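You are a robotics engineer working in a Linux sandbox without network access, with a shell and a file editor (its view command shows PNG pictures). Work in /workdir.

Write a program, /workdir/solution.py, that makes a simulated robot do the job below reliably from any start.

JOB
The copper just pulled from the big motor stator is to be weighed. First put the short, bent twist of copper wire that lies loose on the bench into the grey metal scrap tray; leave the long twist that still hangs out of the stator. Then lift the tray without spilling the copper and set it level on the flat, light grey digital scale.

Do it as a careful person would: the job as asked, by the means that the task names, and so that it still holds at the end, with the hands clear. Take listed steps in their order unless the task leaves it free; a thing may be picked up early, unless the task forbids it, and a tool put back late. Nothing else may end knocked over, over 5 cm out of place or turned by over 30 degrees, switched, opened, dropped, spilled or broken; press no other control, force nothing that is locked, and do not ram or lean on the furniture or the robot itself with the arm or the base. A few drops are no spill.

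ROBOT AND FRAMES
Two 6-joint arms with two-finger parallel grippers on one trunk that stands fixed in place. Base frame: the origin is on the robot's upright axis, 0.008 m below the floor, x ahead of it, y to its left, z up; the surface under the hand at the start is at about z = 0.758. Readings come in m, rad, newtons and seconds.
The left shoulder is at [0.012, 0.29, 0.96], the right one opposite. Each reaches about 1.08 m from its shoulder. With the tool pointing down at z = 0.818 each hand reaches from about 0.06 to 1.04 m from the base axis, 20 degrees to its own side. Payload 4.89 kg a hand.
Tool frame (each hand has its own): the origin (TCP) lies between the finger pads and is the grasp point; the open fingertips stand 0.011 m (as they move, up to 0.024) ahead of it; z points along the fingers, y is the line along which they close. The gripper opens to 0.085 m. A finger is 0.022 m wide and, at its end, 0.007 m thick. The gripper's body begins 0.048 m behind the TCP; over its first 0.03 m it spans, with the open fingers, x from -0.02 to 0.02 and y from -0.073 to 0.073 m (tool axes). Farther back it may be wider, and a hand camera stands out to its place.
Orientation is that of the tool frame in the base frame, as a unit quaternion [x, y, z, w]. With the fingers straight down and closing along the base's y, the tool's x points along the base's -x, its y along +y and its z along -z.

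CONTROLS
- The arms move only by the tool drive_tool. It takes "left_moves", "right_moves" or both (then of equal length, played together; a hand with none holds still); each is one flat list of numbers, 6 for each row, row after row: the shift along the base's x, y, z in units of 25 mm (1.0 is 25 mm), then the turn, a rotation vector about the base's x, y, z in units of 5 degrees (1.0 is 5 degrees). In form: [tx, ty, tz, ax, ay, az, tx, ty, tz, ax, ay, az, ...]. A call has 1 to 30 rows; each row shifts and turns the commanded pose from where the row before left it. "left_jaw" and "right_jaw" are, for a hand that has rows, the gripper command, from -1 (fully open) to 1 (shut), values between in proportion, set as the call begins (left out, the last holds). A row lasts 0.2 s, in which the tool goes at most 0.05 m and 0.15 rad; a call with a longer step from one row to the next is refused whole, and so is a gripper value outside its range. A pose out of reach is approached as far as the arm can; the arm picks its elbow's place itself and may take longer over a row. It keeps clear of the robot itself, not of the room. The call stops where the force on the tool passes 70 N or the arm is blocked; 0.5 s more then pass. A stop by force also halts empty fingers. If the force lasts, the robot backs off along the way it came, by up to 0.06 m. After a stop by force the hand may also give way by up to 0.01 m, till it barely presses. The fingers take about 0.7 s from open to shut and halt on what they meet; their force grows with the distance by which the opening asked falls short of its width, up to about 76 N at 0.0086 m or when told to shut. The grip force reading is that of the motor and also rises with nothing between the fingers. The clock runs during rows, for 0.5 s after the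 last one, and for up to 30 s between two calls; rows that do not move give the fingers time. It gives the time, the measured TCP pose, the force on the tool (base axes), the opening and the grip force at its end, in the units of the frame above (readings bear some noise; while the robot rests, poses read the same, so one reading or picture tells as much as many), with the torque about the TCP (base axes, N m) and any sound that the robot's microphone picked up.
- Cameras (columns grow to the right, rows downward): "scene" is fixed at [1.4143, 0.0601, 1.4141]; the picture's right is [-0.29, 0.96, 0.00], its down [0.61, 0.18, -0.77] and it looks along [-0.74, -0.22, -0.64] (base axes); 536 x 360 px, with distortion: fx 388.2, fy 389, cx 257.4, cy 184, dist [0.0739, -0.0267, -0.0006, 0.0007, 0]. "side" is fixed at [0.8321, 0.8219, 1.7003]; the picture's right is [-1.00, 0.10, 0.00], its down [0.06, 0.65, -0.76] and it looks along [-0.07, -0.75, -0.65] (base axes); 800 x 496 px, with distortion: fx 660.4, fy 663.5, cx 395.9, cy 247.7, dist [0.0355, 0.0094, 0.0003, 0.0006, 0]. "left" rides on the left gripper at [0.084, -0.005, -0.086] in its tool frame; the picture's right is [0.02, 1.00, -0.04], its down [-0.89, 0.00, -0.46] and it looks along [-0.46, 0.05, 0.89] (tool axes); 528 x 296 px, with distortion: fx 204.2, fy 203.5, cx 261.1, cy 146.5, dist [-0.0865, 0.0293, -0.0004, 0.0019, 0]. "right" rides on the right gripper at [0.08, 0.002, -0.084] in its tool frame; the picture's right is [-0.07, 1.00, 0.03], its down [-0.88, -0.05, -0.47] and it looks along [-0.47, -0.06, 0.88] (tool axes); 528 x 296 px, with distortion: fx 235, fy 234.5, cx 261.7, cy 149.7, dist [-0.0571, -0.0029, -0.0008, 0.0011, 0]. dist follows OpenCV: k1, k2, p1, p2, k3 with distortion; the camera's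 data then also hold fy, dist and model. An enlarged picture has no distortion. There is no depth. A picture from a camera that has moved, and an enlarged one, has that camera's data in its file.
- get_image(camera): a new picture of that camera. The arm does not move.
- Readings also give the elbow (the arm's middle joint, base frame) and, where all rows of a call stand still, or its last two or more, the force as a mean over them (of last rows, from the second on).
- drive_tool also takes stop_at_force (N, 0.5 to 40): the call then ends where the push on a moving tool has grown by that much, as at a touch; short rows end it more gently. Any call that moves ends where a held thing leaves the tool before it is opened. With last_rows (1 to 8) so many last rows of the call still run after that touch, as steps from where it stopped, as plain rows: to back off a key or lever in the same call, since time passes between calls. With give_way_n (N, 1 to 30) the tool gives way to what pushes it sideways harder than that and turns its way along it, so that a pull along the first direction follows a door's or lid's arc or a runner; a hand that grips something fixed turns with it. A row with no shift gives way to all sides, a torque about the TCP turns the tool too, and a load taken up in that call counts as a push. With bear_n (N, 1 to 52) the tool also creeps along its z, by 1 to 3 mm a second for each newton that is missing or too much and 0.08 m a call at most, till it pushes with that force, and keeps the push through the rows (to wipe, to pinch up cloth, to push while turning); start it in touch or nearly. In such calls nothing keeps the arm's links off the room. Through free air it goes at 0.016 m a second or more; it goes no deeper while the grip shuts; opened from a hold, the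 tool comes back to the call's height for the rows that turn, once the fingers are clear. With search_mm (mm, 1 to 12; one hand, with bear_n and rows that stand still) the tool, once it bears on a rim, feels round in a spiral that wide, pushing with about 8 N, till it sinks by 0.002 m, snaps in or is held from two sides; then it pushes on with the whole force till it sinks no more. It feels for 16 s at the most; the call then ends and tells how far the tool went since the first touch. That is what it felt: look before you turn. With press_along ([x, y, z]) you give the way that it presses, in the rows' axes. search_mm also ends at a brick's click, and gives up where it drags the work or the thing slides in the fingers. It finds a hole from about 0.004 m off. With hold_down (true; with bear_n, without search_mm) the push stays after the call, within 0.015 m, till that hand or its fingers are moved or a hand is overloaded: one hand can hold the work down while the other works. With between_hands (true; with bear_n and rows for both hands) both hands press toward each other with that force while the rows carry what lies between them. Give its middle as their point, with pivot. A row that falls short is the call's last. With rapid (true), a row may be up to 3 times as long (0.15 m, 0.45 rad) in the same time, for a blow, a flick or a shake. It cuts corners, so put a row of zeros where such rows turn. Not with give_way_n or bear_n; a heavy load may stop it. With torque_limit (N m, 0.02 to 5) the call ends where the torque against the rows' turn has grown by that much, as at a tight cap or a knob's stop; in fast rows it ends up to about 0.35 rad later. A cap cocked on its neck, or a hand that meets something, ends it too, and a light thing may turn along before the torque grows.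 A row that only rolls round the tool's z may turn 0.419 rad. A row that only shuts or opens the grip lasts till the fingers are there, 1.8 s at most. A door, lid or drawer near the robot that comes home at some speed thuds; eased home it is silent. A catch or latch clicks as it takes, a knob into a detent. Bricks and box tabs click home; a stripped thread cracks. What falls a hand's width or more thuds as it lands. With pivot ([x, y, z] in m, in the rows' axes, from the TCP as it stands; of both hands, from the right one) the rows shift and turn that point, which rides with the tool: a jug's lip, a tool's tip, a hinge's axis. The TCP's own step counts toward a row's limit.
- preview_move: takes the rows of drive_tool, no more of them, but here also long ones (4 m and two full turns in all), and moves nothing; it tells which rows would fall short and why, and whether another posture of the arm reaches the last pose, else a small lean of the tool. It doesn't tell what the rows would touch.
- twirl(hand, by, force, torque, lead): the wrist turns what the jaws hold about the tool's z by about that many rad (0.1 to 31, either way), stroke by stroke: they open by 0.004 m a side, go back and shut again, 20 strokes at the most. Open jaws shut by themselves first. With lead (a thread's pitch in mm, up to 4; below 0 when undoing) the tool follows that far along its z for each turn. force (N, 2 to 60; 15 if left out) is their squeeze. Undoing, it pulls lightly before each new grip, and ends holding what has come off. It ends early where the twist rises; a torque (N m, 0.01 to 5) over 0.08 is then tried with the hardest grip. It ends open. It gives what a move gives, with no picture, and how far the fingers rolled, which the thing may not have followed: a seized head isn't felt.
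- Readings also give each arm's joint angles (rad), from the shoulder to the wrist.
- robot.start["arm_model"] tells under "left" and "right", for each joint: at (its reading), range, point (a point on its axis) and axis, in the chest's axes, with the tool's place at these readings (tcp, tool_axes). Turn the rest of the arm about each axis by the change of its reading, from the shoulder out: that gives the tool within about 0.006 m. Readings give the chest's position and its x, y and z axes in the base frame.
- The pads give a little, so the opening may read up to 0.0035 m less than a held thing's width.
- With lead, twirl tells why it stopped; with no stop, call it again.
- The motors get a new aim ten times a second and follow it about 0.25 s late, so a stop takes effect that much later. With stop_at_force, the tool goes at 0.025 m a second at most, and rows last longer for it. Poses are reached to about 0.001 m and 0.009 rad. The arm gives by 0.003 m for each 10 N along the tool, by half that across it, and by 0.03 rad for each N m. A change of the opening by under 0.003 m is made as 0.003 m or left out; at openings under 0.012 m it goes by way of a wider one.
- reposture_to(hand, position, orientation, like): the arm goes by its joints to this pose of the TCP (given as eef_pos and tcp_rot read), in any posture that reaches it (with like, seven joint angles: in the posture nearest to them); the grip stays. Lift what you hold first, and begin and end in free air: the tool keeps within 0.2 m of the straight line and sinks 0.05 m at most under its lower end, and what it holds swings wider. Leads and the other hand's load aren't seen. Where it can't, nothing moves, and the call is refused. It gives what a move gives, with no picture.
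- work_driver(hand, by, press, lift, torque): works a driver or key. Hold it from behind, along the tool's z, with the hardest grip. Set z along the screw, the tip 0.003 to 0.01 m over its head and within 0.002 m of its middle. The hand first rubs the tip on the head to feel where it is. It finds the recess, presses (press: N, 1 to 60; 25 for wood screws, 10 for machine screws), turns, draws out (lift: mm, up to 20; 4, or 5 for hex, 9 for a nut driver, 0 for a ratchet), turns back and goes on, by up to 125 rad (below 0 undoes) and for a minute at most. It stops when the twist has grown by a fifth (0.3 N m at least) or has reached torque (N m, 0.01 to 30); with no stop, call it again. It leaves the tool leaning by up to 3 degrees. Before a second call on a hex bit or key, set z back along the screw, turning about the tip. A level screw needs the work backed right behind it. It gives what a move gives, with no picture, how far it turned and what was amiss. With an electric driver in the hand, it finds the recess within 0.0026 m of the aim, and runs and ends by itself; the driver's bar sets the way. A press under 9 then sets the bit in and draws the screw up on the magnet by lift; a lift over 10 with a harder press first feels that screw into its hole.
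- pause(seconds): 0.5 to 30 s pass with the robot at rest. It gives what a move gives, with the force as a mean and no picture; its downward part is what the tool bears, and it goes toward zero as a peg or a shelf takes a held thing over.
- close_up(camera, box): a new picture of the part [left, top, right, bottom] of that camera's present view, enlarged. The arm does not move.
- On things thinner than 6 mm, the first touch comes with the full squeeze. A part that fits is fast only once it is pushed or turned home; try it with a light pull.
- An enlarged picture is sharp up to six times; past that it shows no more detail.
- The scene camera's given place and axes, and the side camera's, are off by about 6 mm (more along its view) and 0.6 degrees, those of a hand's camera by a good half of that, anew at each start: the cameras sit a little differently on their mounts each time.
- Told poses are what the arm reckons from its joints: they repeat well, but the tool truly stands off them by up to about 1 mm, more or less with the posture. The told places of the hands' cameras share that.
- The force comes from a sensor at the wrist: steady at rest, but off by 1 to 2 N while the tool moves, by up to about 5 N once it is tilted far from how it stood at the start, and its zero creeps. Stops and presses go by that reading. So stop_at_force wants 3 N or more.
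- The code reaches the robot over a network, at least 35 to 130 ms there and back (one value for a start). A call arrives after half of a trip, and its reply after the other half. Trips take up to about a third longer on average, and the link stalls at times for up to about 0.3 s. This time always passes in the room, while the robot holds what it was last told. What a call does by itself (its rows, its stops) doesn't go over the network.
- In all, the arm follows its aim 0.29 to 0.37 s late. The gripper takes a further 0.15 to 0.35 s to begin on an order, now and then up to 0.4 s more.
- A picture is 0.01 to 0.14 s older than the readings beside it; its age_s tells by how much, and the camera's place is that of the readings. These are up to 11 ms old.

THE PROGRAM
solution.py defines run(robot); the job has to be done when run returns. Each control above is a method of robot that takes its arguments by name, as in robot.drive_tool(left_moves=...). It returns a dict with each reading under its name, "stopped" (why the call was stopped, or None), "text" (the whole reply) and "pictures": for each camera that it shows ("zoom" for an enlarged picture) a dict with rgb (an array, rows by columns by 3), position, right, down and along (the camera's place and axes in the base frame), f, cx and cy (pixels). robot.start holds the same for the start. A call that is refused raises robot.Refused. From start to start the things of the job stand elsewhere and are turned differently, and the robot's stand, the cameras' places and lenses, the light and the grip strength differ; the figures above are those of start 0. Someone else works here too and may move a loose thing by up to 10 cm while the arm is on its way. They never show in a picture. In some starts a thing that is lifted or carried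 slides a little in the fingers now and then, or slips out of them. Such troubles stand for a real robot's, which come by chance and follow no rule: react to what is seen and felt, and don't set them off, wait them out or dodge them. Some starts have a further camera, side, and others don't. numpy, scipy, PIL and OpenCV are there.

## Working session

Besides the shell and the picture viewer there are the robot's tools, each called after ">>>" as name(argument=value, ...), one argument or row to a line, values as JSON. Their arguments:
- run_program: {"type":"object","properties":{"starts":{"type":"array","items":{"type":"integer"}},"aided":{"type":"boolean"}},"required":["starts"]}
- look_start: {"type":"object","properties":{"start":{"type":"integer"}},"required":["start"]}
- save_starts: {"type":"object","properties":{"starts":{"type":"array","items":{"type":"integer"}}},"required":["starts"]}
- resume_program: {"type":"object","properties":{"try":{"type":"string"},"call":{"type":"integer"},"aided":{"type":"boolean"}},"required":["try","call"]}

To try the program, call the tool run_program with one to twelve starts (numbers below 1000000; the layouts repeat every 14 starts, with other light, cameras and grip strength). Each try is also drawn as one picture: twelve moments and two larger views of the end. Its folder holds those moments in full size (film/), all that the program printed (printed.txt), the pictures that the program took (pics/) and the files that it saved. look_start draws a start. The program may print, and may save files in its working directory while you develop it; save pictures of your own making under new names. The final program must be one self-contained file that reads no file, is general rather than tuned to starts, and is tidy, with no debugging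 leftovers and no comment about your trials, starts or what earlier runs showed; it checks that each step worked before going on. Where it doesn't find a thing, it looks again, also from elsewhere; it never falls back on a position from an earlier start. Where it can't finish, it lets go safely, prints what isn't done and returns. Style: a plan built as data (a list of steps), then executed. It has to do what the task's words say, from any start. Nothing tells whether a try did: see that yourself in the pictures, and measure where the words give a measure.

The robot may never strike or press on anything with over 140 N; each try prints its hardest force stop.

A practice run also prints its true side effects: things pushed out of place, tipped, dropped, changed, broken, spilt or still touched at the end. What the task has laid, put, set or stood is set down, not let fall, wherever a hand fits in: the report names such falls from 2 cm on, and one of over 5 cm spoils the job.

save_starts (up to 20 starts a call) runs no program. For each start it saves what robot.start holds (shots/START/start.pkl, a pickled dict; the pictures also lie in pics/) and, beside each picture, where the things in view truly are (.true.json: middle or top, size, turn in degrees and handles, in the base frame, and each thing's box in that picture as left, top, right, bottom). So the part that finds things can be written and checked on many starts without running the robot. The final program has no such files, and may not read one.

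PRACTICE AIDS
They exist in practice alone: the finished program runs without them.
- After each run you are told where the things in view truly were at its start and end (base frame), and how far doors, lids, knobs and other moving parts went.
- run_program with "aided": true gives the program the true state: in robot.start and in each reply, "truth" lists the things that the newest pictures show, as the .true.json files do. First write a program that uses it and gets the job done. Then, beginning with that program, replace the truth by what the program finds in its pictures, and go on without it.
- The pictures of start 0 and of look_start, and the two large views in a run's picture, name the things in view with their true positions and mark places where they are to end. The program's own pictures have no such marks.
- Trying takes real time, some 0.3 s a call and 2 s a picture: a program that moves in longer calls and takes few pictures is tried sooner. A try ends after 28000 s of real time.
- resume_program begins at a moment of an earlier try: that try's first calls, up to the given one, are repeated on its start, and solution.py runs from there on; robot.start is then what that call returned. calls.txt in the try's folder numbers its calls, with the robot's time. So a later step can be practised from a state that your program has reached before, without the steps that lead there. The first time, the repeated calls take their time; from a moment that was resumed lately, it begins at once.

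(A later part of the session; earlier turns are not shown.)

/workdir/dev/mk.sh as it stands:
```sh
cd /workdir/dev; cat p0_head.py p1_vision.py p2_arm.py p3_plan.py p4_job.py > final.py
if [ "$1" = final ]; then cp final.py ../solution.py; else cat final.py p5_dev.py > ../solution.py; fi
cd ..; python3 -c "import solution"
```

```bash
cd /workdir && sh dev/mk.sh final && mkdir -p dev/bak5 && cp dev/p*.py dev/final.py dev/bak5/ && cmp solution.py dev/final.py && wc solution.py && awk 'length>100' solution.py | head && python -m pyflakes solution.py 2>&1 | head; cat solution.py | sed -n 1,420p
```

```text
 1479  8311 71445 solution.py
python3.13: No module named pyflakes
"""Put the loose copper twist into the scrap tray, then set the tray level on the scale.

The job is the list PLAN at the end of this file. Things are found by fitting their shapes to
camera pictures, and heights are confirmed by touch. Lengths are in m, angles in rad.
"""
import collections
import contextlib
import copy
import itertools
from dataclasses import dataclass, replace
from typing import Callable

import cv2
import numpy as np
from scipy import ndimage
from scipy.optimize import least_squares
from scipy.spatial.transform import Rotation

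UP = np.array([0.0, 0.0, 1.0])

# The things, each in its own frame.
TRAY_SIZE = (0.340, 0.250, 0.055)       # between the middles of its walls, and its height
TRAY_FLOOR = 0.003
SCALE_SIZE = (0.220, 0.170, 0.018)      # its x points from the pan towards the display
PAN_MIDDLE = np.array([-0.018, 0.0, 0.018])
PAN_REACH = 0.060                       # a tray this near the pan's middle stands firm on it
BUTTON_MIDDLE = np.array([0.086, 0.055, 0.019])
BUTTON_RADIUS = 0.009
MOUTH_RADIUS = 0.146                    # the stator's open end
STATOR_RADIUS = 0.172                   # over its fins
STATOR_LENGTH = 0.36
TWIST_RADIUS = 0.009
TWIST_CURVE = 0.001 * np.array([        # its middle line, about its centre of mass
    (-47, -50), (-58, -30), (-61, -10), (-54, 9), (-41, 20), (-24, 24), (-6, 18),
    (11, 7), (29, -3), (48, -7), (65, -3), (77, 8), (79, 21)])
TWIST_SHARE = 0.16                      # its part of the loaded tray's weight

# The robot and its workplace.
BENCH_GUESS = 0.75                      # only where the search for the bench's height begins
HIGH = 1.23                             # a hand this high is above everything on the bench
PLATE_HALF = (0.150, 0.555)             # the robot's shoulder plate, which is at the tray's height
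JAW_OPEN = 0.085
ROW_SHIFT, ROW_TURN, MAX_ROWS = 0.025, np.radians(5), 30


class Setback(Exception):
    """A step did not go as planned; it may be tried again."""


# ---------------------------------------------------------------- geometry

def norm(v):
    return np.linalg.norm(v, axis=-1)


def unit(v):
    return v / np.maximum(norm(v), 1e-9)[..., None]


def dot(a, b):
    return np.sum(a * b, axis=-1)


def heading(angle):
    """The level unit vector at this angle from the base's x."""
    return np.stack([np.cos(angle), np.sin(angle), np.zeros_like(angle, float)], -1)


def wrap(angle, period=2 * np.pi):
    return (angle + period / 2) % period - period / 2


def turn(rotvec):
    return Rotation.from_rotvec(rotvec).as_matrix()


def frame(z, x):
    """Axes with this z and with their x as near to the given one as it can be."""
    z = unit(z)
    y = unit(np.cross(z, x))
    return np.stack([np.cross(y, z), y, np.broadcast_to(z, y.shape)], -1)


def box_distance(points, half):
    """Signed distance from a box about the origin, negative inside."""
    over = np.abs(points) - half
    return norm(np.maximum(over, 0)) + np.minimum(over.max(-1), 0)


def resample(line, count):
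    """Evenly spaced points along a polyline."""
    arc = np.r_[0, np.cumsum(norm(np.diff(line, axis=0)))]
    at = np.linspace(0, arc[-1], count)
    return np.stack([np.interp(at, arc, column) for column in np.transpose(line)], -1)


@dataclass
class Pose:
    """A place p and axes R (columns) in the base frame, or a stack of such poses."""
    p: np.ndarray
    R: np.ndarray

    @staticmethod
    def level(p, yaw):
        return Pose(np.asarray(p, float), frame(UP, heading(yaw)))

    @staticmethod
    def stack(poses):
        return Pose(np.concatenate([pose.p.reshape(-1, 3) for pose in poses]),
                    np.concatenate([pose.R.reshape(-1, 3, 3) for pose in poses]))

    @property
    def yaw(self):
        return np.arctan2(self.R[..., 1, 0], self.R[..., 0, 0])

    @property
    def tilt(self):
        return np.arccos(np.clip(self.R[..., 2, 2], -1, 1))

    def __getitem__(self, index):
        return Pose(self.p[index], self.R[index])

    def __matmul__(self, other):
        return Pose(self.p + (self.R @ other.p[..., None])[..., 0], self.R @ other.R)

    def inverse(self):
        back = np.swapaxes(self.R, -1, -2)
        return Pose(-(back @ self.p[..., None])[..., 0], back)

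    def shifted(self, by):
        return Pose(self.p + by, self.R)

    def backed(self, by):
        """This tool pose, drawn back along the fingers."""
        return self.shifted(-by * self.R[..., 2])

    def to_base(self, points):
        return np.atleast_2d(points) @ np.swapaxes(self.R, -1, -2) + self.p[..., None, :]

    def to_local(self, points):
        return (np.atleast_2d(points) - self.p[..., None, :]) @ self.R


def straight(poses, step=0.03, angle=0.1):
    """The poses after the first on straight ways through the given ones, at most a step apart."""
    parts = []
    for a, b in zip(poses, poses[1:]):
        swing = Rotation.from_matrix(b.R @ a.R.T).as_rotvec()
        count = int(np.ceil(max(norm(b.p - a.p) / step, norm(swing) / angle, 1)))
        share = np.arange(1, count + 1)[:, None] / count
        parts.append(Pose(a.p + share * (b.p - a.p), turn(share * swing) @ a.R))
    return Pose.stack(parts)


@dataclass
class Thing:
    """A thing as it was seen: the pose of its foot, its size over the usual one, and the fit."""
    pose: Pose
    growth: np.ndarray
    score: float

    def at(self, points):
        return self.pose.to_base(points * self.growth)


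def stator_distance(stator, points):
    """Distance from the stator, whose frame lies under its mouth with x pointing out of it."""
    local = stator.pose.to_local(points)
    radial = np.hypot(local[..., 1], local[..., 2] - STATOR_RADIUS)
    axial = local[..., 0] + STATOR_LENGTH / 2
    body = box_distance(np.stack([axial, radial], -1), (STATOR_LENGTH / 2, STATOR_RADIUS))
    fittings = box_distance(np.stack([axial, local[..., 1], local[..., 2] - 0.29], -1),
                            (STATOR_LENGTH / 2 - 0.03, 0.23, 0.13))
    return np.minimum(body, fittings)


def footprint_distance(thing, size, points):
    """Distance, seen from above, from a box of this size; negative inside it."""
    return box_distance(thing.pose.to_local(points)[..., :2], (size * thing.growth)[:2] / 2)


def wall_distance(tray, points):
    """Distance from the tray's walls."""
    above = np.maximum(tray.pose.to_local(points)[..., 2] - TRAY_SIZE[2], 0)
    return np.hypot(footprint_distance(tray, TRAY_SIZE, points), above)


def stands_on_pan(tray, scale):
    """Whether the tray stands level on the scale's pan and keeps off its tare button."""
    place = scale.pose.to_local(tray.pose.p)[0] - PAN_MIDDLE
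    return (norm(place[:2]) < PAN_REACH and abs(place[2]) < 0.012 and tray.pose.tilt < 0.04
            and footprint_distance(tray, TRAY_SIZE, scale.at(BUTTON_MIDDLE))[0] > BUTTON_RADIUS)


def rim_of(size, count=60):
    """Points round the top of a box that stands on the origin."""
    corners = np.array([(1, 1, 2), (-1, 1, 2), (-1, -1, 2), (1, -1, 2), (1, 1, 2)]) / 2 * size
    return np.concatenate([np.linspace(a, b, count // 4, endpoint=False)
                           for a, b in zip(corners, corners[1:])])


TWIST_LINE = np.c_[resample(TWIST_CURVE, 45), np.full(45, TWIST_RADIUS)]
TWIST_WAIST = 20                        # pinched at this point of that line, it does not roll


# ---------------------------------------------------------------- seeing

LIGHT, WARMTH, REDNESS = range(3)       # a picture's tones: log brightness, red/blue and red/green


def blur(image, sigma):
    return cv2.GaussianBlur(np.float32(image), (0, 0), sigma)


def known_mean(values, axis):
    """The mean of those values that are not NaN, or zero where there is none."""
    return np.nansum(values, axis) / np.maximum(np.isfinite(values).sum(axis), 1)


def known_blur(image, sigma):
    return blur(np.nan_to_num(image), sigma) / (blur(np.isfinite(image), sigma) + 1e-6)


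def camera_of(picture):
    return Pose(np.array(picture["position"], float),
                np.transpose([picture[axis] for axis in ("right", "down", "along")]))


class View:
    """A picture and its camera. What the robot, given as balls, hides in it is NaN."""

    def __init__(self, picture, centres, radii):
        self.camera = camera_of(picture)
        self.f, self.middle = picture["f"], np.array([picture["cx"], picture["cy"]])
        red, green, blue = np.moveaxis(np.log(blur(picture["rgb"], 0.7) + 12), -1, 0)
        self.tones = np.dstack([(red + green + blue) / 3, red - blue, red - green])
        rows, columns = np.mgrid[2:red.shape[0] + 2:4, 2:red.shape[1] + 2:4]
        rays = unit(np.dstack([columns, rows, np.full(rows.shape, self.f)]) - (*self.middle, 0))
        centres = self.camera.to_local(centres)
        apart = norm(centres) > radii + 0.01
        centres, radii = centres[apart], radii[apart]
        hidden = (rays @ centres.T > np.sqrt(dot(centres, centres) - radii ** 2)).any(-1)
        self.tones[hidden.repeat(4, 0).repeat(4, 1)[:red.shape[0], :red.shape[1]]] = np.nan

    def pixels(self, points):
        local = (points - self.camera.p) @ self.camera.R
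        return self.middle + self.f * local[..., :2] / np.maximum(local[..., 2:], 1e-3)

    def read(self, pixels):
        return cv2.remap(self.tones, np.float32(np.clip(pixels, -9, 9999)), None, cv2.INTER_LINEAR,
                         borderValue=(np.nan,) * 3)

    def at(self, points):
        """The tones at a table of points."""
        return self.read(self.pixels(points))

    def behind(self, points):
        """This view without what a thing with these corners hides."""
        hull = cv2.convexHull(np.int32(np.clip(self.pixels(points), -9999, 9999).reshape(-1, 2)))
        hidden = cv2.fillConvexPoly(np.zeros(self.tones.shape[:2], np.uint8), hull, 1)
        view = copy.deepcopy(self)
        view.tones[ndimage.binary_dilation(hidden, iterations=2)] = np.nan
        return view


class Plane:
    """A level square of cells, on which pictures are laid out and shapes are searched for."""

    def __init__(self, middle, reach, cell):
        steps = np.arange(-reach, reach, cell)
        self.cell = cell
        self.points = middle + np.dstack([*np.meshgrid(steps, steps), np.zeros(2 * steps.shape)])

    def mean_over(self, image, shape):
        """For each cell, the image's mean over these points put there."""
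        cells = np.round(shape[:, :2] / self.cell).astype(int)
        half = np.abs(cells).max()
        kernel = np.zeros((2 * half + 1, 2 * half + 1), np.float32)
        np.add.at(kernel, (cells[:, 1] + half, cells[:, 0] + half), 1 / len(cells))
        return cv2.filter2D(np.float32(image), -1, kernel, borderType=cv2.BORDER_CONSTANT)

    def edges(self, tones):
        """Edge strength up to 1, as the cosine and sine of twice the edge's direction."""
        down, across = np.gradient(tones[..., :2] * (1, 1.5), axis=(0, 1))
        field = np.dstack([(down ** 2 - across ** 2).sum(-1), (-2 * down * across).sum(-1)])
        return field / (norm(field)[..., None] + 0.05 ** 2)

    def peaks(self, scores, count):
        """(layer, place, score) of the best cells in a stack of scores, some way apart."""
        best = np.max(scores, 0)
        rows, columns = np.nonzero(best == ndimage.maximum_filter(best, int(0.05 / self.cell)))
        order = np.argsort(-best[rows, columns])[:count]
        return [(np.argmax(scores[:, row, column]), self.points[row, column], best[row, column])
                for row, column in zip(rows[order], columns[order])]


def find_box(views, size, near, reach):
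    """Level poses, the likeliest first, of a grey box of this size that stands near a point."""
    plane = Plane(near + size[2] * UP, reach + size[0] * 0.7, 0.004)
    tones = np.array([view.at(plane.points) for view in views])
    edges = blur(known_mean([plane.edges(layer) for layer in tones], 0), 0.8)
    warmth = known_mean([layer - known_blur(layer, 40) for layer in tones[..., WARMTH]], 0)
    greyness, roughness = np.tanh(-warmth / 0.08), norm(edges)
    rim = rim_of(size, 240)
    face = np.concatenate([rim * share for share in np.arange(0.3, 0.9, 0.05)])
    yaws, scores = np.radians(np.arange(0, 180, 4)), []
    for yaw in yaws:
        turned = Pose.level((0, 0, 0), yaw)
        along = edges @ heading(2 * yaw)[:2]
        sides = [plane.mean_over(sign * along, side)
                 for sign, side in zip((1, -1, 1, -1), np.split(turned.to_base(rim), 4))]
        scores.append(np.mean(np.sort(sides, 0)[:3], 0)
                      + plane.mean_over(0.3 * greyness - 0.5 * roughness, turned.to_base(face)))
    return [Thing(Pose.level(place - size[2] * UP, yaws[layer]), np.ones(3), score)
            for layer, place, score in plane.peaks(np.array(scores), 3)]


def edge_marks(view, pieces, reach):
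    """For short straight pieces (pairs of points): where the picture shows an edge beside each
    within this reach, the direction across it, pixels to the metre, and the edge's clearness."""
    ends = view.pixels(pieces)
    along = ends[:, 1] - ends[:, 0]
    across = unit(along[:, ::-1] * (1, -1))
    zoom = view.f / norm(pieces[:, 0] - view.camera.p)
    pitch = np.maximum(0.0006 * zoom, 0.4)[:, None]
    offsets = np.arange(-50, 51) * pitch
    profile = np.mean([view.read((ends[:, 0] + share * along)[:, None]
                                 + offsets[..., None] * across[:, None])
                       for share in np.linspace(0, 1, 9)], 0)[..., :2] * (1, 1.5)
    profile -= known_mean(profile, 1)[:, None]
    step, ridge = (ndimage.gaussian_filter1d(profile, 2.2, 1, order) * 2.2 ** order
                   for order in (1, 2))
    energy = np.sqrt(dot(step, step) + 3 * np.minimum(ridge[..., LIGHT], 0) ** 2)
    seen = np.isfinite(energy[:, 50])
    energy = np.nan_to_num(energy)
    crests = energy ** 2 / (energy ** 2 + 0.03 ** 2)
    crests *= energy == ndimage.maximum_filter1d(energy, 5, 1)
    crests *= np.exp(-0.5 * (offsets / np.maximum(reach * zoom, 1.2)[:, None]) ** 2)
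    shift = np.take_along_axis(offsets, crests.argmax(1)[:, None], 1)
    return (ends.mean(1) + shift * across, across, zoom, np.where(seen, crests.max(1), np.nan))


def fit_outline(views, outline, spread):
    """The parameters, of about this spread, that lay outline(parameters) on the views' edges,
    and for each view and piece how clear the edge there is (NaN where it is hidden)."""
    def marks_at(x, reach):
        pieces = outline(x * spread)
        return [edge_marks(view, pieces, reach) for view in views]

    def promise(x, reach):
        return sum(np.nansum(marks[3]) for marks in marks_at(x, reach)) - 0.3 * x @ x

    def misses(x, marks, reach):
        pieces = outline(x * spread)
        parts = [x]
        for view, (found, across, zoom, clearness) in zip(views, marks):
            miss = dot(view.pixels(pieces).mean(1) - found, across) / (zoom * reach + 1)
            parts.append(2 * np.nan_to_num(clearness) * np.arctan(2 * miss))
        return np.concatenate(parts)

    def refined(x):
        for reach in (0.008, 0.005, 0.003, 0.002):
            x = least_squares(misses, x, args=(marks_at(x, reach), reach), max_nfev=8).x
        return x

    spread = np.array(spread)
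    guesses = np.random.default_rng(0).normal(size=(60, len(spread))) * (spread > 0)
    guesses = [np.zeros(len(spread))] + sorted(guesses, key=lambda x: -promise(x, 0.005))[:3]
    best = max(map(refined, guesses), key=lambda x: promise(x, 0.002))
    return best * spread, np.array([marks[3] for marks in marks_at(best, 0.003)])


def pieces_of(*loops):
    return np.concatenate([np.stack([loop, np.roll(loop, -1, 0)], 1) for loop in loops])


def mouth_ring(radius, count=36):
    """Points round the stator's axis, in the plane of its mouth."""
    angles = np.linspace(0, 2 * np.pi, count, endpoint=False)
    return np.roll(radius * heading(angles), 1, 1) + STATOR_RADIUS * UP


TRAY_RIM = pieces_of(rim_of(TRAY_SIZE, 28))
TRAY_EDGES = np.concatenate([TRAY_RIM, TRAY_RIM * (1, 1, 0.02)])
SCALE_EDGES = pieces_of(rim_of(SCALE_SIZE, 32)).reshape(4, 8, 2, 3)[:, 1:-1].reshape(-1, 2, 3)


def nudged(pose, about, change):
    """The pose shifted by change[:3] and turned by change[3:6] about a point."""
    return Pose(about + change[:3], turn(change[3:6])) @ pose.shifted(-about)


def fit_score(clearness):
    """From 0 to 1, how clear the edges are that should show; lower where few of them do."""
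    return known_mean(clearness, 0).sum() / (np.isfinite(clearness).any(0).sum() + 2)


def fit_thing(views, thing, edges, rise, tilt=0.0, shift=0.01, growth=0.0, about=None):
    """The thing, changed by about these amounts so that its edges lie on those in the views."""
    def changed(change, score=0.0):
        pose = nudged(thing.pose, thing.pose.p if about is None else about, change)
        return Thing(pose, thing.growth * (1 + change[6]), score)

    spread = (shift, shift, rise, tilt, tilt, 4 * shift, growth)
    change, clearness = fit_outline(views, lambda change: changed(change).at(edges), spread)
    return changed(change, fit_score(clearness))


def fit_on_bench(view, thing, edges):
    """The thing, level and at its present height, as one view shows it. A camera's place is least
    sure along its view, so the fit is left free that way and then slid back."""
    fit = fit_thing([view], thing, edges, rise=0.008, growth=0.005)
    along = view.camera.R[:, 2]
    fit.pose = fit.pose.shifted(along * (thing.pose.p[2] - fit.pose.p[2]) / along[2])
    return fit


def find_moved_tray(views, tray, near):
    """The tray near a point of the bench, where it may stand on something or lean on it."""
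    guesses = (find_box(views, TRAY_SIZE, near + rise * UP, 0.15)[0]
```

>>> run_program(
  starts=[400,401,402,403,404,405,406,407,408,409,410,411],
)

```text
start 400: the program ran to its end; ended at 411 s after 271 calls; force stops 0; side effects: none; picture: runs/034_start400/film.png
truly, at the start (base frame, m): pulled copper coil middle [0.87, -0.448, 0.75]; copper scrap tray top [0.967, -0.184, 0.744], turned -138.0 degrees; copper scrap tray middle [0.967, -0.184, 0.769], turned -138.0 degrees; scrap scale pan top [0.593, -0.459, 0.76], turned -41.0 degrees; press lever middle [0.316, -0.686, 0.921], turned to -0.0 degrees (shut 0.0, open 100.0); scrap scale tare button middle [0.566, -0.574, 0.761], slid to -0.0 (shut 0.0, open 0.002); scrap scale middle [0.581, -0.473, 0.751], turned -41.0 degrees; flat screwdriver middle [0.592, -0.631, 0.753], turned 15.0 degrees; bolt and nut middle [0.382, -0.698, 0.75], turned -165.0 degrees; press ram middle [0.232, -0.738, 0.843], slid to -0.0 (shut 0.0, open 0.038); bolt and nut middle [0.401, -0.731, 0.762], turned 17.0 degrees; rubber sealing ring middle [0.46, -0.72, 0.744], turned -138.0 degrees; bolt and nut middle [0.415, -0.766, 0.75], turned -155.0 degrees; terminal block middle [0.46, -0.795, 0.756], turned 180.0 degrees; marker pen middle [0.383, -0.791, 0.749], turned 137.0 degrees; hex nut middle [0.507, -0.8, 0.746], turned -121.0 degrees
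truly, at the end (base frame, m): pulled copper coil middle [0.598, -0.413, 0.771]; copper scrap tray top [0.596, -0.428, 0.762], turned 175.0 degrees; copper scrap tray middle [0.596, -0.428, 0.787], turned 175.0 degrees; scrap scale pan top [0.593, -0.459, 0.76], turned -41.0 degrees
truly, parts that move: press lever turns from 0 (shut) to 100 (open) degrees: -0 at the start, -0 to -0 on the way, -0 at the end; scrap scale tare button slides from 0 (shut) to 2 (open) mm: -0 at the start, -0 to -0 on the way, -0 at the end; press ram slides from 0 (shut) to 38 (open) mm: -0 at the start, -0 to -0 on the way, -0 at the end
lift the tray level: the right hand did not get there (stopped in row 5 (right hand): the held thing left the tool; the commanded pose is now the measured one)
lift the tray level: the right hand did not get there (stopped in row 5 (right hand): the held thing left the tool; the commanded pose is now the measured one)
carry it over the scale: the hand does not bear the tray
Done: the twist is in the tray, and the tray is level on the scale.

start 401: the program ran to its end; ended at 207 s after 148 calls; force stops 0; side effects: none; picture: runs/034_start401/film.png
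truly, at the start (base frame, m): pulled copper coil middle [0.844, 0.47, 0.767]; copper scrap tray top [0.699, 0.71, 0.761], turned -87.0 degrees; copper scrap tray middle [0.699, 0.71, 0.786], turned -87.0 degrees; scrap scale pan top [0.675, 0.243, 0.776], turned 8.0 degrees; press lever middle [0.682, -0.111, 0.937], turned to -0.0 degrees (shut 0.0, open 100.0); press ram middle [0.669, -0.209, 0.86], slid to -0.0 (shut 0.0, open 0.038); bolt and nut middle [0.733, -0.067, 0.766], turned -114.0 degrees; scrap scale middle [0.678, 0.226, 0.767], turned 8.0 degrees; scrap scale tare button middle [0.745, 0.149, 0.777], slid to -0.0 (shut 0.0, open 0.002); flat screwdriver middle [0.812, 0.138, 0.77], turned 66.0 degrees
truly, at the end (base frame, m): pulled copper coil middle [0.634, 0.283, 0.788]; copper scrap tray top [0.654, 0.266, 0.779], turned -135.0 degrees; copper scrap tray middle [0.654, 0.266, 0.804], turned -135.0 degrees; scrap scale pan top [0.675, 0.243, 0.776], turned 8.0 degrees
truly, parts that move: press lever turns from 0 (shut) to 100 (open) degrees: -0 at the start, -0 to -0 on the way, -0 at the end; press ram slides from 0 (shut) to 38 (open) mm: -0 at the start, -0 to -0 on the way, -0 at the end; scrap scale tare button slides from 0 (shut) to 2 (open) mm: -0 at the start, -0 to -0 on the way, -0 at the end
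Done: the twist is in the tray, and the tray is level on the scale.

start 402: the program ran to its end; ended at 260 s after 151 calls; force stops 0; side effects: none; picture: runs/034_start402/film.png
truly, at the start (base frame, m): pulled copper coil middle [0.389, 0.888, 0.752]; copper scrap tray top [0.123, 0.979, 0.746], turned -47.0 degrees; copper scrap tray middle [0.123, 0.979, 0.771], turned -47.0 degrees; scrap scale pan top [0.411, 0.62, 0.761], turned 30.0 degrees; press lever middle [0.638, 0.339, 0.922], turned to -0.0 degrees (shut 0.0, open 100.0); scrap scale tare button middle [0.511, 0.558, 0.762], slid to -0.0 (shut 0.0, open 0.002); press ram middle [0.691, 0.256, 0.845], slid to -0.0 (shut 0.0, open 0.038); scrap scale middle [0.42, 0.604, 0.752], turned 30.0 degrees; flat screwdriver middle [0.577, 0.613, 0.755], turned 106.0 degrees; bolt and nut middle [0.648, 0.405, 0.751], turned -74.0 degrees; rubber sealing ring middle [0.669, 0.483, 0.746], turned -47.0 degrees; 21 mm shim ring middle [0.659, 0.581, 0.745], turned -57.0 degrees; bolt and nut middle [0.681, 0.425, 0.751], turned -69.0 degrees; steel bar middle [0.431, 0.781, 0.749], turned 31.0 degrees; bolt and nut middle [0.715, 0.439, 0.751], turned -64.0 degrees; terminal block middle [0.744, 0.484, 0.757], turned -89.0 degrees
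truly, at the end (base frame, m): pulled copper coil middle [0.364, 0.632, 0.773]; copper scrap tray top [0.377, 0.628, 0.764], turned -110.0 degrees; copper scrap tray middle [0.377, 0.628, 0.789], turned -110.0 degrees; scrap scale pan top [0.411, 0.62, 0.761], turned 30.0 degrees; press lever middle [0.638, 0.339, 0.922], turned to -0.0 degrees (shut 0.0, open 100.0)
truly, parts that move: press lever turns from 0 (shut) to 100 (open) degrees: -0 at the start, -0 to -0 on the way, -0 at the end; scrap scale tare button slides from 0 (shut) to 2 (open) mm: -0 at the start, -0 to -0 on the way, -0 at the end; press ram slides from 0 (shut) to 38 (open) mm: -0 at the start, -0 to -0 on the way, -0 at the end
Done: the twist is in the tray, and the tray is level on the scale.

start 403: the program ran to its end; ended at 242 s after 156 calls; force stops 0; side effects: none; picture: runs/034_start403/film.png
truly, at the start (base frame, m): pulled copper coil middle [0.955, -0.245, 0.755]; copper scrap tray top [1.016, 0.029, 0.749], turned -131.0 degrees; copper scrap tray middle [1.016, 0.029, 0.774], turned -131.0 degrees; scrap scale pan top [0.691, -0.311, 0.764], turned -57.0 degrees; press lever middle [0.438, -0.555, 0.925], turned to -0.0 degrees (shut 0.0, open 100.0); scrap scale tare button middle [0.634, -0.414, 0.765], slid to -0.0 (shut 0.0, open 0.002); scrap scale middle [0.676, -0.321, 0.755], turned -57.0 degrees; flat screwdriver middle [0.704, -0.464, 0.758], turned 23.0 degrees; bolt and nut middle [0.505, -0.557, 0.754], turned -157.0 degrees
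truly, at the end (base frame, m): pulled copper coil middle [0.627, -0.235, 0.776]; copper scrap tray top [0.69, -0.277, 0.767], turned 160.0 degrees; copper scrap tray middle [0.69, -0.277, 0.792], turned 160.0 degrees; scrap scale pan top [0.691, -0.311, 0.764], turned -57.0 degrees; press lever middle [0.438, -0.555, 0.925], turned to -0.0 degrees (shut 0.0, open 100.0)
truly, parts that move: press lever turns from 0 (shut) to 100 (open) degrees: -0 at the start, -0 to -0 on the way, -0 at the end; scrap scale tare button slides from 0 (shut) to 2 (open) mm: -0 at the start, -0 to -0 on the way, -0 at the end
Done: the twist is in the tray, and the tray is level on the scale.

start 404: the program ran to its end; ended at 239 s after 158 calls; force stops 0; side effects: none; picture: runs/034_start404/film.png
truly, at the start (base frame, m): pulled copper coil middle [0.919, -0.257, 0.767]; copper scrap tray top [0.971, 0.018, 0.76], turned -129.0 degrees; copper scrap tray middle [0.971, 0.018, 0.786], turned -129.0 degrees; scrap scale pan top [0.642, -0.314, 0.776], turned -34.0 degrees; scrap scale tare button middle [0.63, -0.431, 0.777], slid to -0.0 (shut 0.0, open 0.002); scrap scale middle [0.632, -0.329, 0.767], turned -34.0 degrees; press lever middle [0.411, -0.583, 0.937], turned to -0.0 degrees (shut 0.0, open 100.0); flat screwdriver middle [0.674, -0.484, 0.77], turned 25.0 degrees; steel bar middle [0.819, -0.314, 0.763], turned -51.0 degrees; rubber sealing ring middle [0.559, -0.593, 0.761], turned -129.0 degrees; 21 mm shim ring middle [0.664, -0.601, 0.76], turned -84.0 degrees; bolt and nut middle [0.478, -0.583, 0.766], turned -155.0 degrees; bolt and nut middle [0.502, -0.614, 0.766], turned -151.0 degrees; half drawn copper coil middle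 [0.9, -0.452, 0.794]; bolt and nut middle [0.521, -0.645, 0.766], turned -146.0 degrees; hex nut middle [0.618, -0.664, 0.762], turned -112.0 degrees
truly, at the end (base frame, m): pulled copper coil middle [0.59, -0.261, 0.788]; copper scrap tray top [0.642, -0.283, 0.778], turned -180.0 degrees; copper scrap tray middle [0.642, -0.283, 0.804], turned -180.0 degrees; scrap scale pan top [0.642, -0.314, 0.776], turned -34.0 degrees; press lever middle [0.411, -0.583, 0.937], turned to -0.0 degrees (shut 0.0, open 100.0)
truly, parts that move: scrap scale tare button slides from 0 (shut) to 2 (open) mm: -0 at the start, -0 to -0 on the way, -0 at the end; press lever turns from 0 (shut) to 100 (open) degrees: -0 at the start, -0 to -0 on the way, -0 at the end
Done: the twist is in the tray, and the tray is level on the scale.

start 405: the program ran to its end; ended at 224 s after 157 calls; force stops 0; side effects: none; picture: runs/034_start405/film.png
truly, at the start (base frame, m): pulled copper coil middle [0.853, 0.456, 0.749]; copper scrap tray top [0.714, 0.7, 0.743], turned -89.0 degrees; copper scrap tray middle [0.714, 0.7, 0.768], turned -89.0 degrees; scrap scale pan top [0.693, 0.239, 0.759], turned -9.0 degrees; press lever middle [0.676, -0.12, 0.92], turned to -0.0 degrees (shut 0.0, open 100.0); press ram middle [0.661, -0.218, 0.842], slid to -0.0 (shut 0.0, open 0.038); scrap scale tare button middle [0.731, 0.128, 0.76], slid to -0.0 (shut 0.0, open 0.002)
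truly, at the end (base frame, m): pulled copper coil middle [0.662, 0.278, 0.77]; copper scrap tray top [0.666, 0.264, 0.761], turned -155.0 degrees; copper scrap tray middle [0.666, 0.264, 0.786], turned -155.0 degrees; scrap scale pan top [0.693, 0.239, 0.759], turned -9.0 degrees
truly, parts that move: press lever turns from 0 (shut) to 100 (open) degrees: -0 at the start, -0 to -0 on the way, -0 at the end; press ram slides from 0 (shut) to 38 (open) mm: -0 at the start, -0 to -0 on the way, -0 at the end; scrap scale tare button slides from 0 (shut) to 2 (open) mm: -0 at the start, -0 to -0 on the way, -0 at the end
Done: the twist is in the tray, and the tray is level on the scale.

start 406: the program ran to its end; ended at 288 s after 192 calls; force stops 0; side effects: none; picture: runs/034_start406/film.png
truly, at the start (base frame, m): pulled copper coil middle [0.865, -0.352, 0.766]; copper scrap tray top [0.955, -0.086, 0.76], turned -137.0 degrees; copper scrap tray middle [0.955, -0.086, 0.785], turned -137.0 degrees; scrap scale pan top [0.585, -0.365, 0.776], turned -46.0 degrees; press lever middle [0.316, -0.603, 0.937], turned to -0.0 degrees (shut 0.0, open 100.0); scrap scale tare button middle [0.549, -0.477, 0.777], slid to -0.0 (shut 0.0, open 0.002); scrap scale middle [0.572, -0.378, 0.767], turned -46.0 degrees; flat screwdriver middle [0.591, -0.542, 0.77], turned 16.0 degrees; bolt and nut middle [0.383, -0.613, 0.766], turned -164.0 degrees; bolt and nut middle [0.403, -0.646, 0.778], turned 19.0 degrees; rubber sealing ring middle [0.461, -0.634, 0.761], turned -137.0 degrees; press ram middle [0.234, -0.656, 0.86], slid to -0.0 (shut 0.0, open 0.038); 21 mm shim ring middle [0.568, -0.647, 0.759], turned -93.0 degrees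; steel bar middle [0.758, -0.395, 0.763], turned -59.0 degrees; bolt and nut middle [0.417, -0.68, 0.766], turned -154.0 degrees
truly, at the end (base frame, m): pulled copper coil middle [0.594, -0.309, 0.787]; copper scrap tray top [0.592, -0.332, 0.778], turned 170.0 degrees; copper scrap tray middle [0.592, -0.332, 0.803], turned 170.0 degrees; scrap scale pan top [0.585, -0.365, 0.776], turned -46.0 degrees; press lever middle [0.316, -0.603, 0.937], turned to -0.0 degrees (shut 0.0, open 100.0)
truly, parts that move: press lever turns from 0 (shut) to 100 (open) degrees: -0 at the start, -0 to -0 on the way, -0 at the end; scrap scale tare button slides from 0 (shut) to 2 (open) mm: -0 at the start, -0 to -0 on the way, -0 at the end; press ram slides from 0 (shut) to 38 (open) mm: -0 at the start, -0 to -0 on the way, -0 at the end
carry it over the scale: the hand does not bear the tray
Done: the twist is in the tray, and the tray is level on the scale.

start 407: the program ran to its end; ended at 236 s after 152 calls; force stops 0; side effects: none; picture: runs/034_start407/film.png
truly, at the start (base frame, m): pulled copper coil middle [0.837, -0.394, 0.763]; copper scrap tray top [0.934, -0.131, 0.757], turned -138.0 degrees; copper scrap tray middle [0.934, -0.131, 0.782], turned -138.0 degrees; scrap scale pan top [0.569, -0.419, 0.772], turned -60.0 degrees; scrap scale tare button middle [0.506, -0.519, 0.773], slid to -0.0 (shut 0.0, open 0.002); scrap scale middle [0.553, -0.428, 0.763], turned -60.0 degrees; flat screwdriver middle [0.558, -0.577, 0.766], turned 15.0 degrees; press lever middle [0.282, -0.632, 0.933], turned to -0.0 degrees (shut 0.0, open 100.0); rubber sealing ring middle [0.426, -0.666, 0.757], turned -138.0 degrees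; 21 mm shim ring middle [0.52, -0.693, 0.756], turned -164.0 degrees; bolt and nut middle [0.349, -0.643, 0.772], turned -15.0 degrees; steel bar middle [0.729, -0.434, 0.76], turned -60.0 degrees; bolt and nut middle [0.382, -0.711, 0.782], turned -5.0 degrees; bolt and nut middle [0.367, -0.677, 0.762], turned -160.0 degrees; hex nut middle [0.474, -0.745, 0.758], turned 59.0 degrees; half drawn copper coil middle [0.786, -0.582, 0.79]
truly, at the end (base frame, m): pulled copper coil middle [0.575, -0.365, 0.784]; copper scrap tray top [0.569, -0.384, 0.775], turned 155.0 degrees; copper scrap tray middle [0.569, -0.384, 0.8], turned 155.0 degrees; scrap scale pan top [0.569, -0.419, 0.772], turned -60.0 degrees; press lever middle [0.282, -0.632, 0.933], turned to -0.0 degrees (shut 0.0, open 100.0)
truly, parts that move: scrap scale tare button slides from 0 (shut) to 2 (open) mm: -0 at the start, -0 to -0 on the way, -0 at the end; press lever turns from 0 (shut) to 100 (open) degrees: -0 at the start, -0 to -0 on the way, -0 at the end; press ram slides from 0 (shut) to 38 (open) mm: -0 at the start, -0 to -0 on the way, -0 at the end
Done: the twist is in the tray, and the tray is level on the scale.

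start 408: the program ran to its end; ended at 228 s after 157 calls; force stops 0; side effects: none; picture: runs/034_start408/film.png
truly, at the start (base frame, m): pulled copper coil middle [0.856, -0.408, 0.751]; copper scrap tray top [0.948, -0.143, 0.745], turned -138.0 degrees; copper scrap tray middle [0.948, -0.143, 0.77], turned -138.0 degrees; scrap scale pan top [0.584, -0.433, 0.761], turned -51.0 degrees; press lever middle [0.306, -0.655, 0.922], turned to -0.0 degrees (shut 0.0, open 100.0); scrap scale tare button middle [0.537, -0.541, 0.762], slid to -0.0 (shut 0.0, open 0.002); scrap scale middle [0.57, -0.444, 0.752], turned -51.0 degrees; flat screwdriver middle [0.581, -0.596, 0.755], turned 16.0 degrees; bolt and nut middle [0.372, -0.666, 0.751], turned -164.0 degrees; bolt and nut middle [0.392, -0.699, 0.763], turned 18.0 degrees; rubber sealing ring middle [0.45, -0.687, 0.746], turned -138.0 degrees; press ram middle [0.223, -0.708, 0.845], slid to -0.0 (shut 0.0, open 0.038); 21 mm shim ring middle [0.527, -0.713, 0.744], turned -93.0 degrees; bolt and nut middle [0.406, -0.733, 0.751], turned -154.0 degrees; steel bar middle [0.749, -0.45, 0.748], turned -60.0 degrees; terminal block middle [0.451, -0.762, 0.757], turned -180.0 degrees
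truly, at the end (base frame, m): pulled copper coil middle [0.598, -0.391, 0.772]; copper scrap tray top [0.594, -0.403, 0.763], turned 165.0 degrees; copper scrap tray middle [0.594, -0.403, 0.788], turned 165.0 degrees; scrap scale pan top [0.584, -0.433, 0.761], turned -52.0 degrees; press lever middle [0.306, -0.655, 0.922], turned to -0.0 degrees (shut 0.0, open 100.0)
truly, parts that move: press lever turns from 0 (shut) to 100 (open) degrees: -0 at the start, -0 to -0 on the way, -0 at the end; scrap scale tare button slides from 0 (shut) to 2 (open) mm: -0 at the start, -0 to -0 on the way, -0 at the end; press ram slides from 0 (shut) to 38 (open) mm: -0 at the start, -0 to -0 on the way, -0 at the end
Done: the twist is in the tray, and the tray is level on the scale.

start 409: the program ran to its end; ended at 248 s after 152 calls; force stops 0; side effects: none; picture: runs/034_start409/film.png
truly, at the start (base frame, m): pulled copper coil middle [0.444, -0.882, 0.76]; copper scrap tray top [0.69, -0.746, 0.753], turned -180.0 degrees; copper scrap tray middle [0.69, -0.746, 0.779], turned -180.0 degrees; scrap scale pan top [0.208, -0.718, 0.769], turned -104.0 degrees; steel bar middle [0.336, -0.84, 0.756], turned -102.0 degrees
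truly, at the end (base frame, m): pulled copper coil middle [0.257, -0.707, 0.781]; copper scrap tray top [0.239, -0.715, 0.771], turned 110.0 degrees; copper scrap tray middle [0.239, -0.715, 0.797], turned 110.0 degrees; scrap scale pan top [0.208, -0.718, 0.769], turned -104.0 degrees
truly, parts that move: press lever turns from 0 (shut) to 100 (open) degrees: -0 at the start, -0 to -0 on the way, -0 at the end; scrap scale tare button slides from 0 (shut) to 2 (open) mm: -0 at the start, -0 to -0 on the way, -0 at the end
Done: the twist is in the tray, and the tray is level on the scale.

start 410: the program ran to its end; ended at 295 s after 196 calls; force stops 0; side effects: none; picture: runs/034_start410/film.png
truly, at the start (base frame, m): pulled copper coil middle [0.913, -0.199, 0.753]; copper scrap tray top [0.969, 0.076, 0.747], turned -130.0 degrees; copper scrap tray middle [0.969, 0.076, 0.772], turned -130.0 degrees; scrap scale pan top [0.648, -0.266, 0.763], turned -46.0 degrees; press lever middle [0.399, -0.516, 0.924], turned to -0.0 degrees (shut 0.0, open 100.0); scrap scale tare button middle [0.612, -0.378, 0.764], slid to -0.0 (shut 0.0, open 0.002); scrap scale middle [0.635, -0.279, 0.754], turned -46.0 degrees; flat screwdriver middle [0.664, -0.421, 0.757], turned 24.0 degrees; rubber sealing ring middle [0.547, -0.529, 0.748], turned -130.0 degrees; 21 mm shim ring middle [0.657, -0.526, 0.746], turned -163.0 degrees; bolt and nut middle [0.467, -0.518, 0.763], turned -6.0 degrees; bolt and nut middle [0.49, -0.548, 0.753], turned -151.0 degrees; steel bar middle [0.811, -0.254, 0.75], turned -52.0 degrees; terminal block middle [0.556, -0.596, 0.766], turned -172.0 degrees; bolt and nut middle [0.509, -0.58, 0.753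], turned -147.0 degrees; hex nut middle [0.605, -0.6, 0.749], turned -113.0 degrees
truly, at the end (base frame, m): pulled copper coil middle [0.612, -0.211, 0.774]; copper scrap tray top [0.651, -0.222, 0.765], turned -175.0 degrees; copper scrap tray middle [0.651, -0.222, 0.79], turned -175.0 degrees; scrap scale pan top [0.648, -0.266, 0.763], turned -46.0 degrees; press lever middle [0.399, -0.516, 0.924], turned to -0.0 degrees (shut 0.0, open 100.0)
truly, parts that move: press lever turns from 0 (shut) to 100 (open) degrees: -0 at the start, -0 to -0 on the way, -0 at the end; scrap scale tare button slides from 0 (shut) to 2 (open) mm: -0 at the start, -0 to -0 on the way, -0 at the end
carry it over the scale: the hand does not bear the tray
Done: the twist is in the tray, and the tray is level on the scale.

start 411: the program ran to its end; ended at 221 s after 151 calls; force stops 0; side effects: none; picture: runs/034_start411/film.png
truly, at the start (base frame, m): pulled copper coil middle [0.896, -0.39, 0.757]; copper scrap tray top [1.004, -0.131, 0.751], turned -141.0 degrees; copper scrap tray middle [1.004, -0.131, 0.776], turned -141.0 degrees; scrap scale pan top [0.616, -0.393, 0.766], turned -54.0 degrees; press lever middle [0.331, -0.603, 0.927], turned to -0.0 degrees (shut 0.0, open 100.0); flat screwdriver middle [0.609, -0.56, 0.76], turned 13.0 degrees; scrap scale tare button middle [0.564, -0.498, 0.768], slid to -0.0 (shut 0.0, open 0.002); 21 mm shim ring middle [0.575, -0.637, 0.75], turned -128.0 degrees; rubber sealing ring middle [0.473, -0.643, 0.751], turned -141.0 degrees; bolt and nut middle [0.415, -0.652, 0.769], turned -12.0 degrees; scrap scale middle [0.601, -0.403, 0.757], turned -54.0 degrees; bolt and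 nut middle [0.397, -0.617, 0.757], turned -167.0 degrees; hex nut middle [0.517, -0.725, 0.752], turned -124.0 degrees; bolt and nut middle [0.426, -0.687, 0.757], turned -158.0 degrees; terminal block middle [0.47, -0.718, 0.762], turned 177.0 degrees; hex bolt middle [0.52, -0.74, 0.753], turned 4.0 degrees
truly, at the end (base frame, m): pulled copper coil middle [0.629, -0.343, 0.778]; copper scrap tray top [0.624, -0.358, 0.769], turned 170.0 degrees; copper scrap tray middle [0.624, -0.358, 0.794], turned 170.0 degrees; scrap scale pan top [0.616, -0.393, 0.766], turned -54.0 degrees; press lever middle [0.331, -0.603, 0.927], turned to -0.0 degrees (shut 0.0, open 100.0)
truly, parts that move: press lever turns from 0 (shut) to 100 (open) degrees: -0 at the start, -0 to -0 on the way, -0 at the end; scrap scale tare button slides from 0 (shut) to 2 (open) mm: -0 at the start, -0 to -0 on the way, -0 at the end
Done: the twist is in the tray, and the tray is level on the scale.
```

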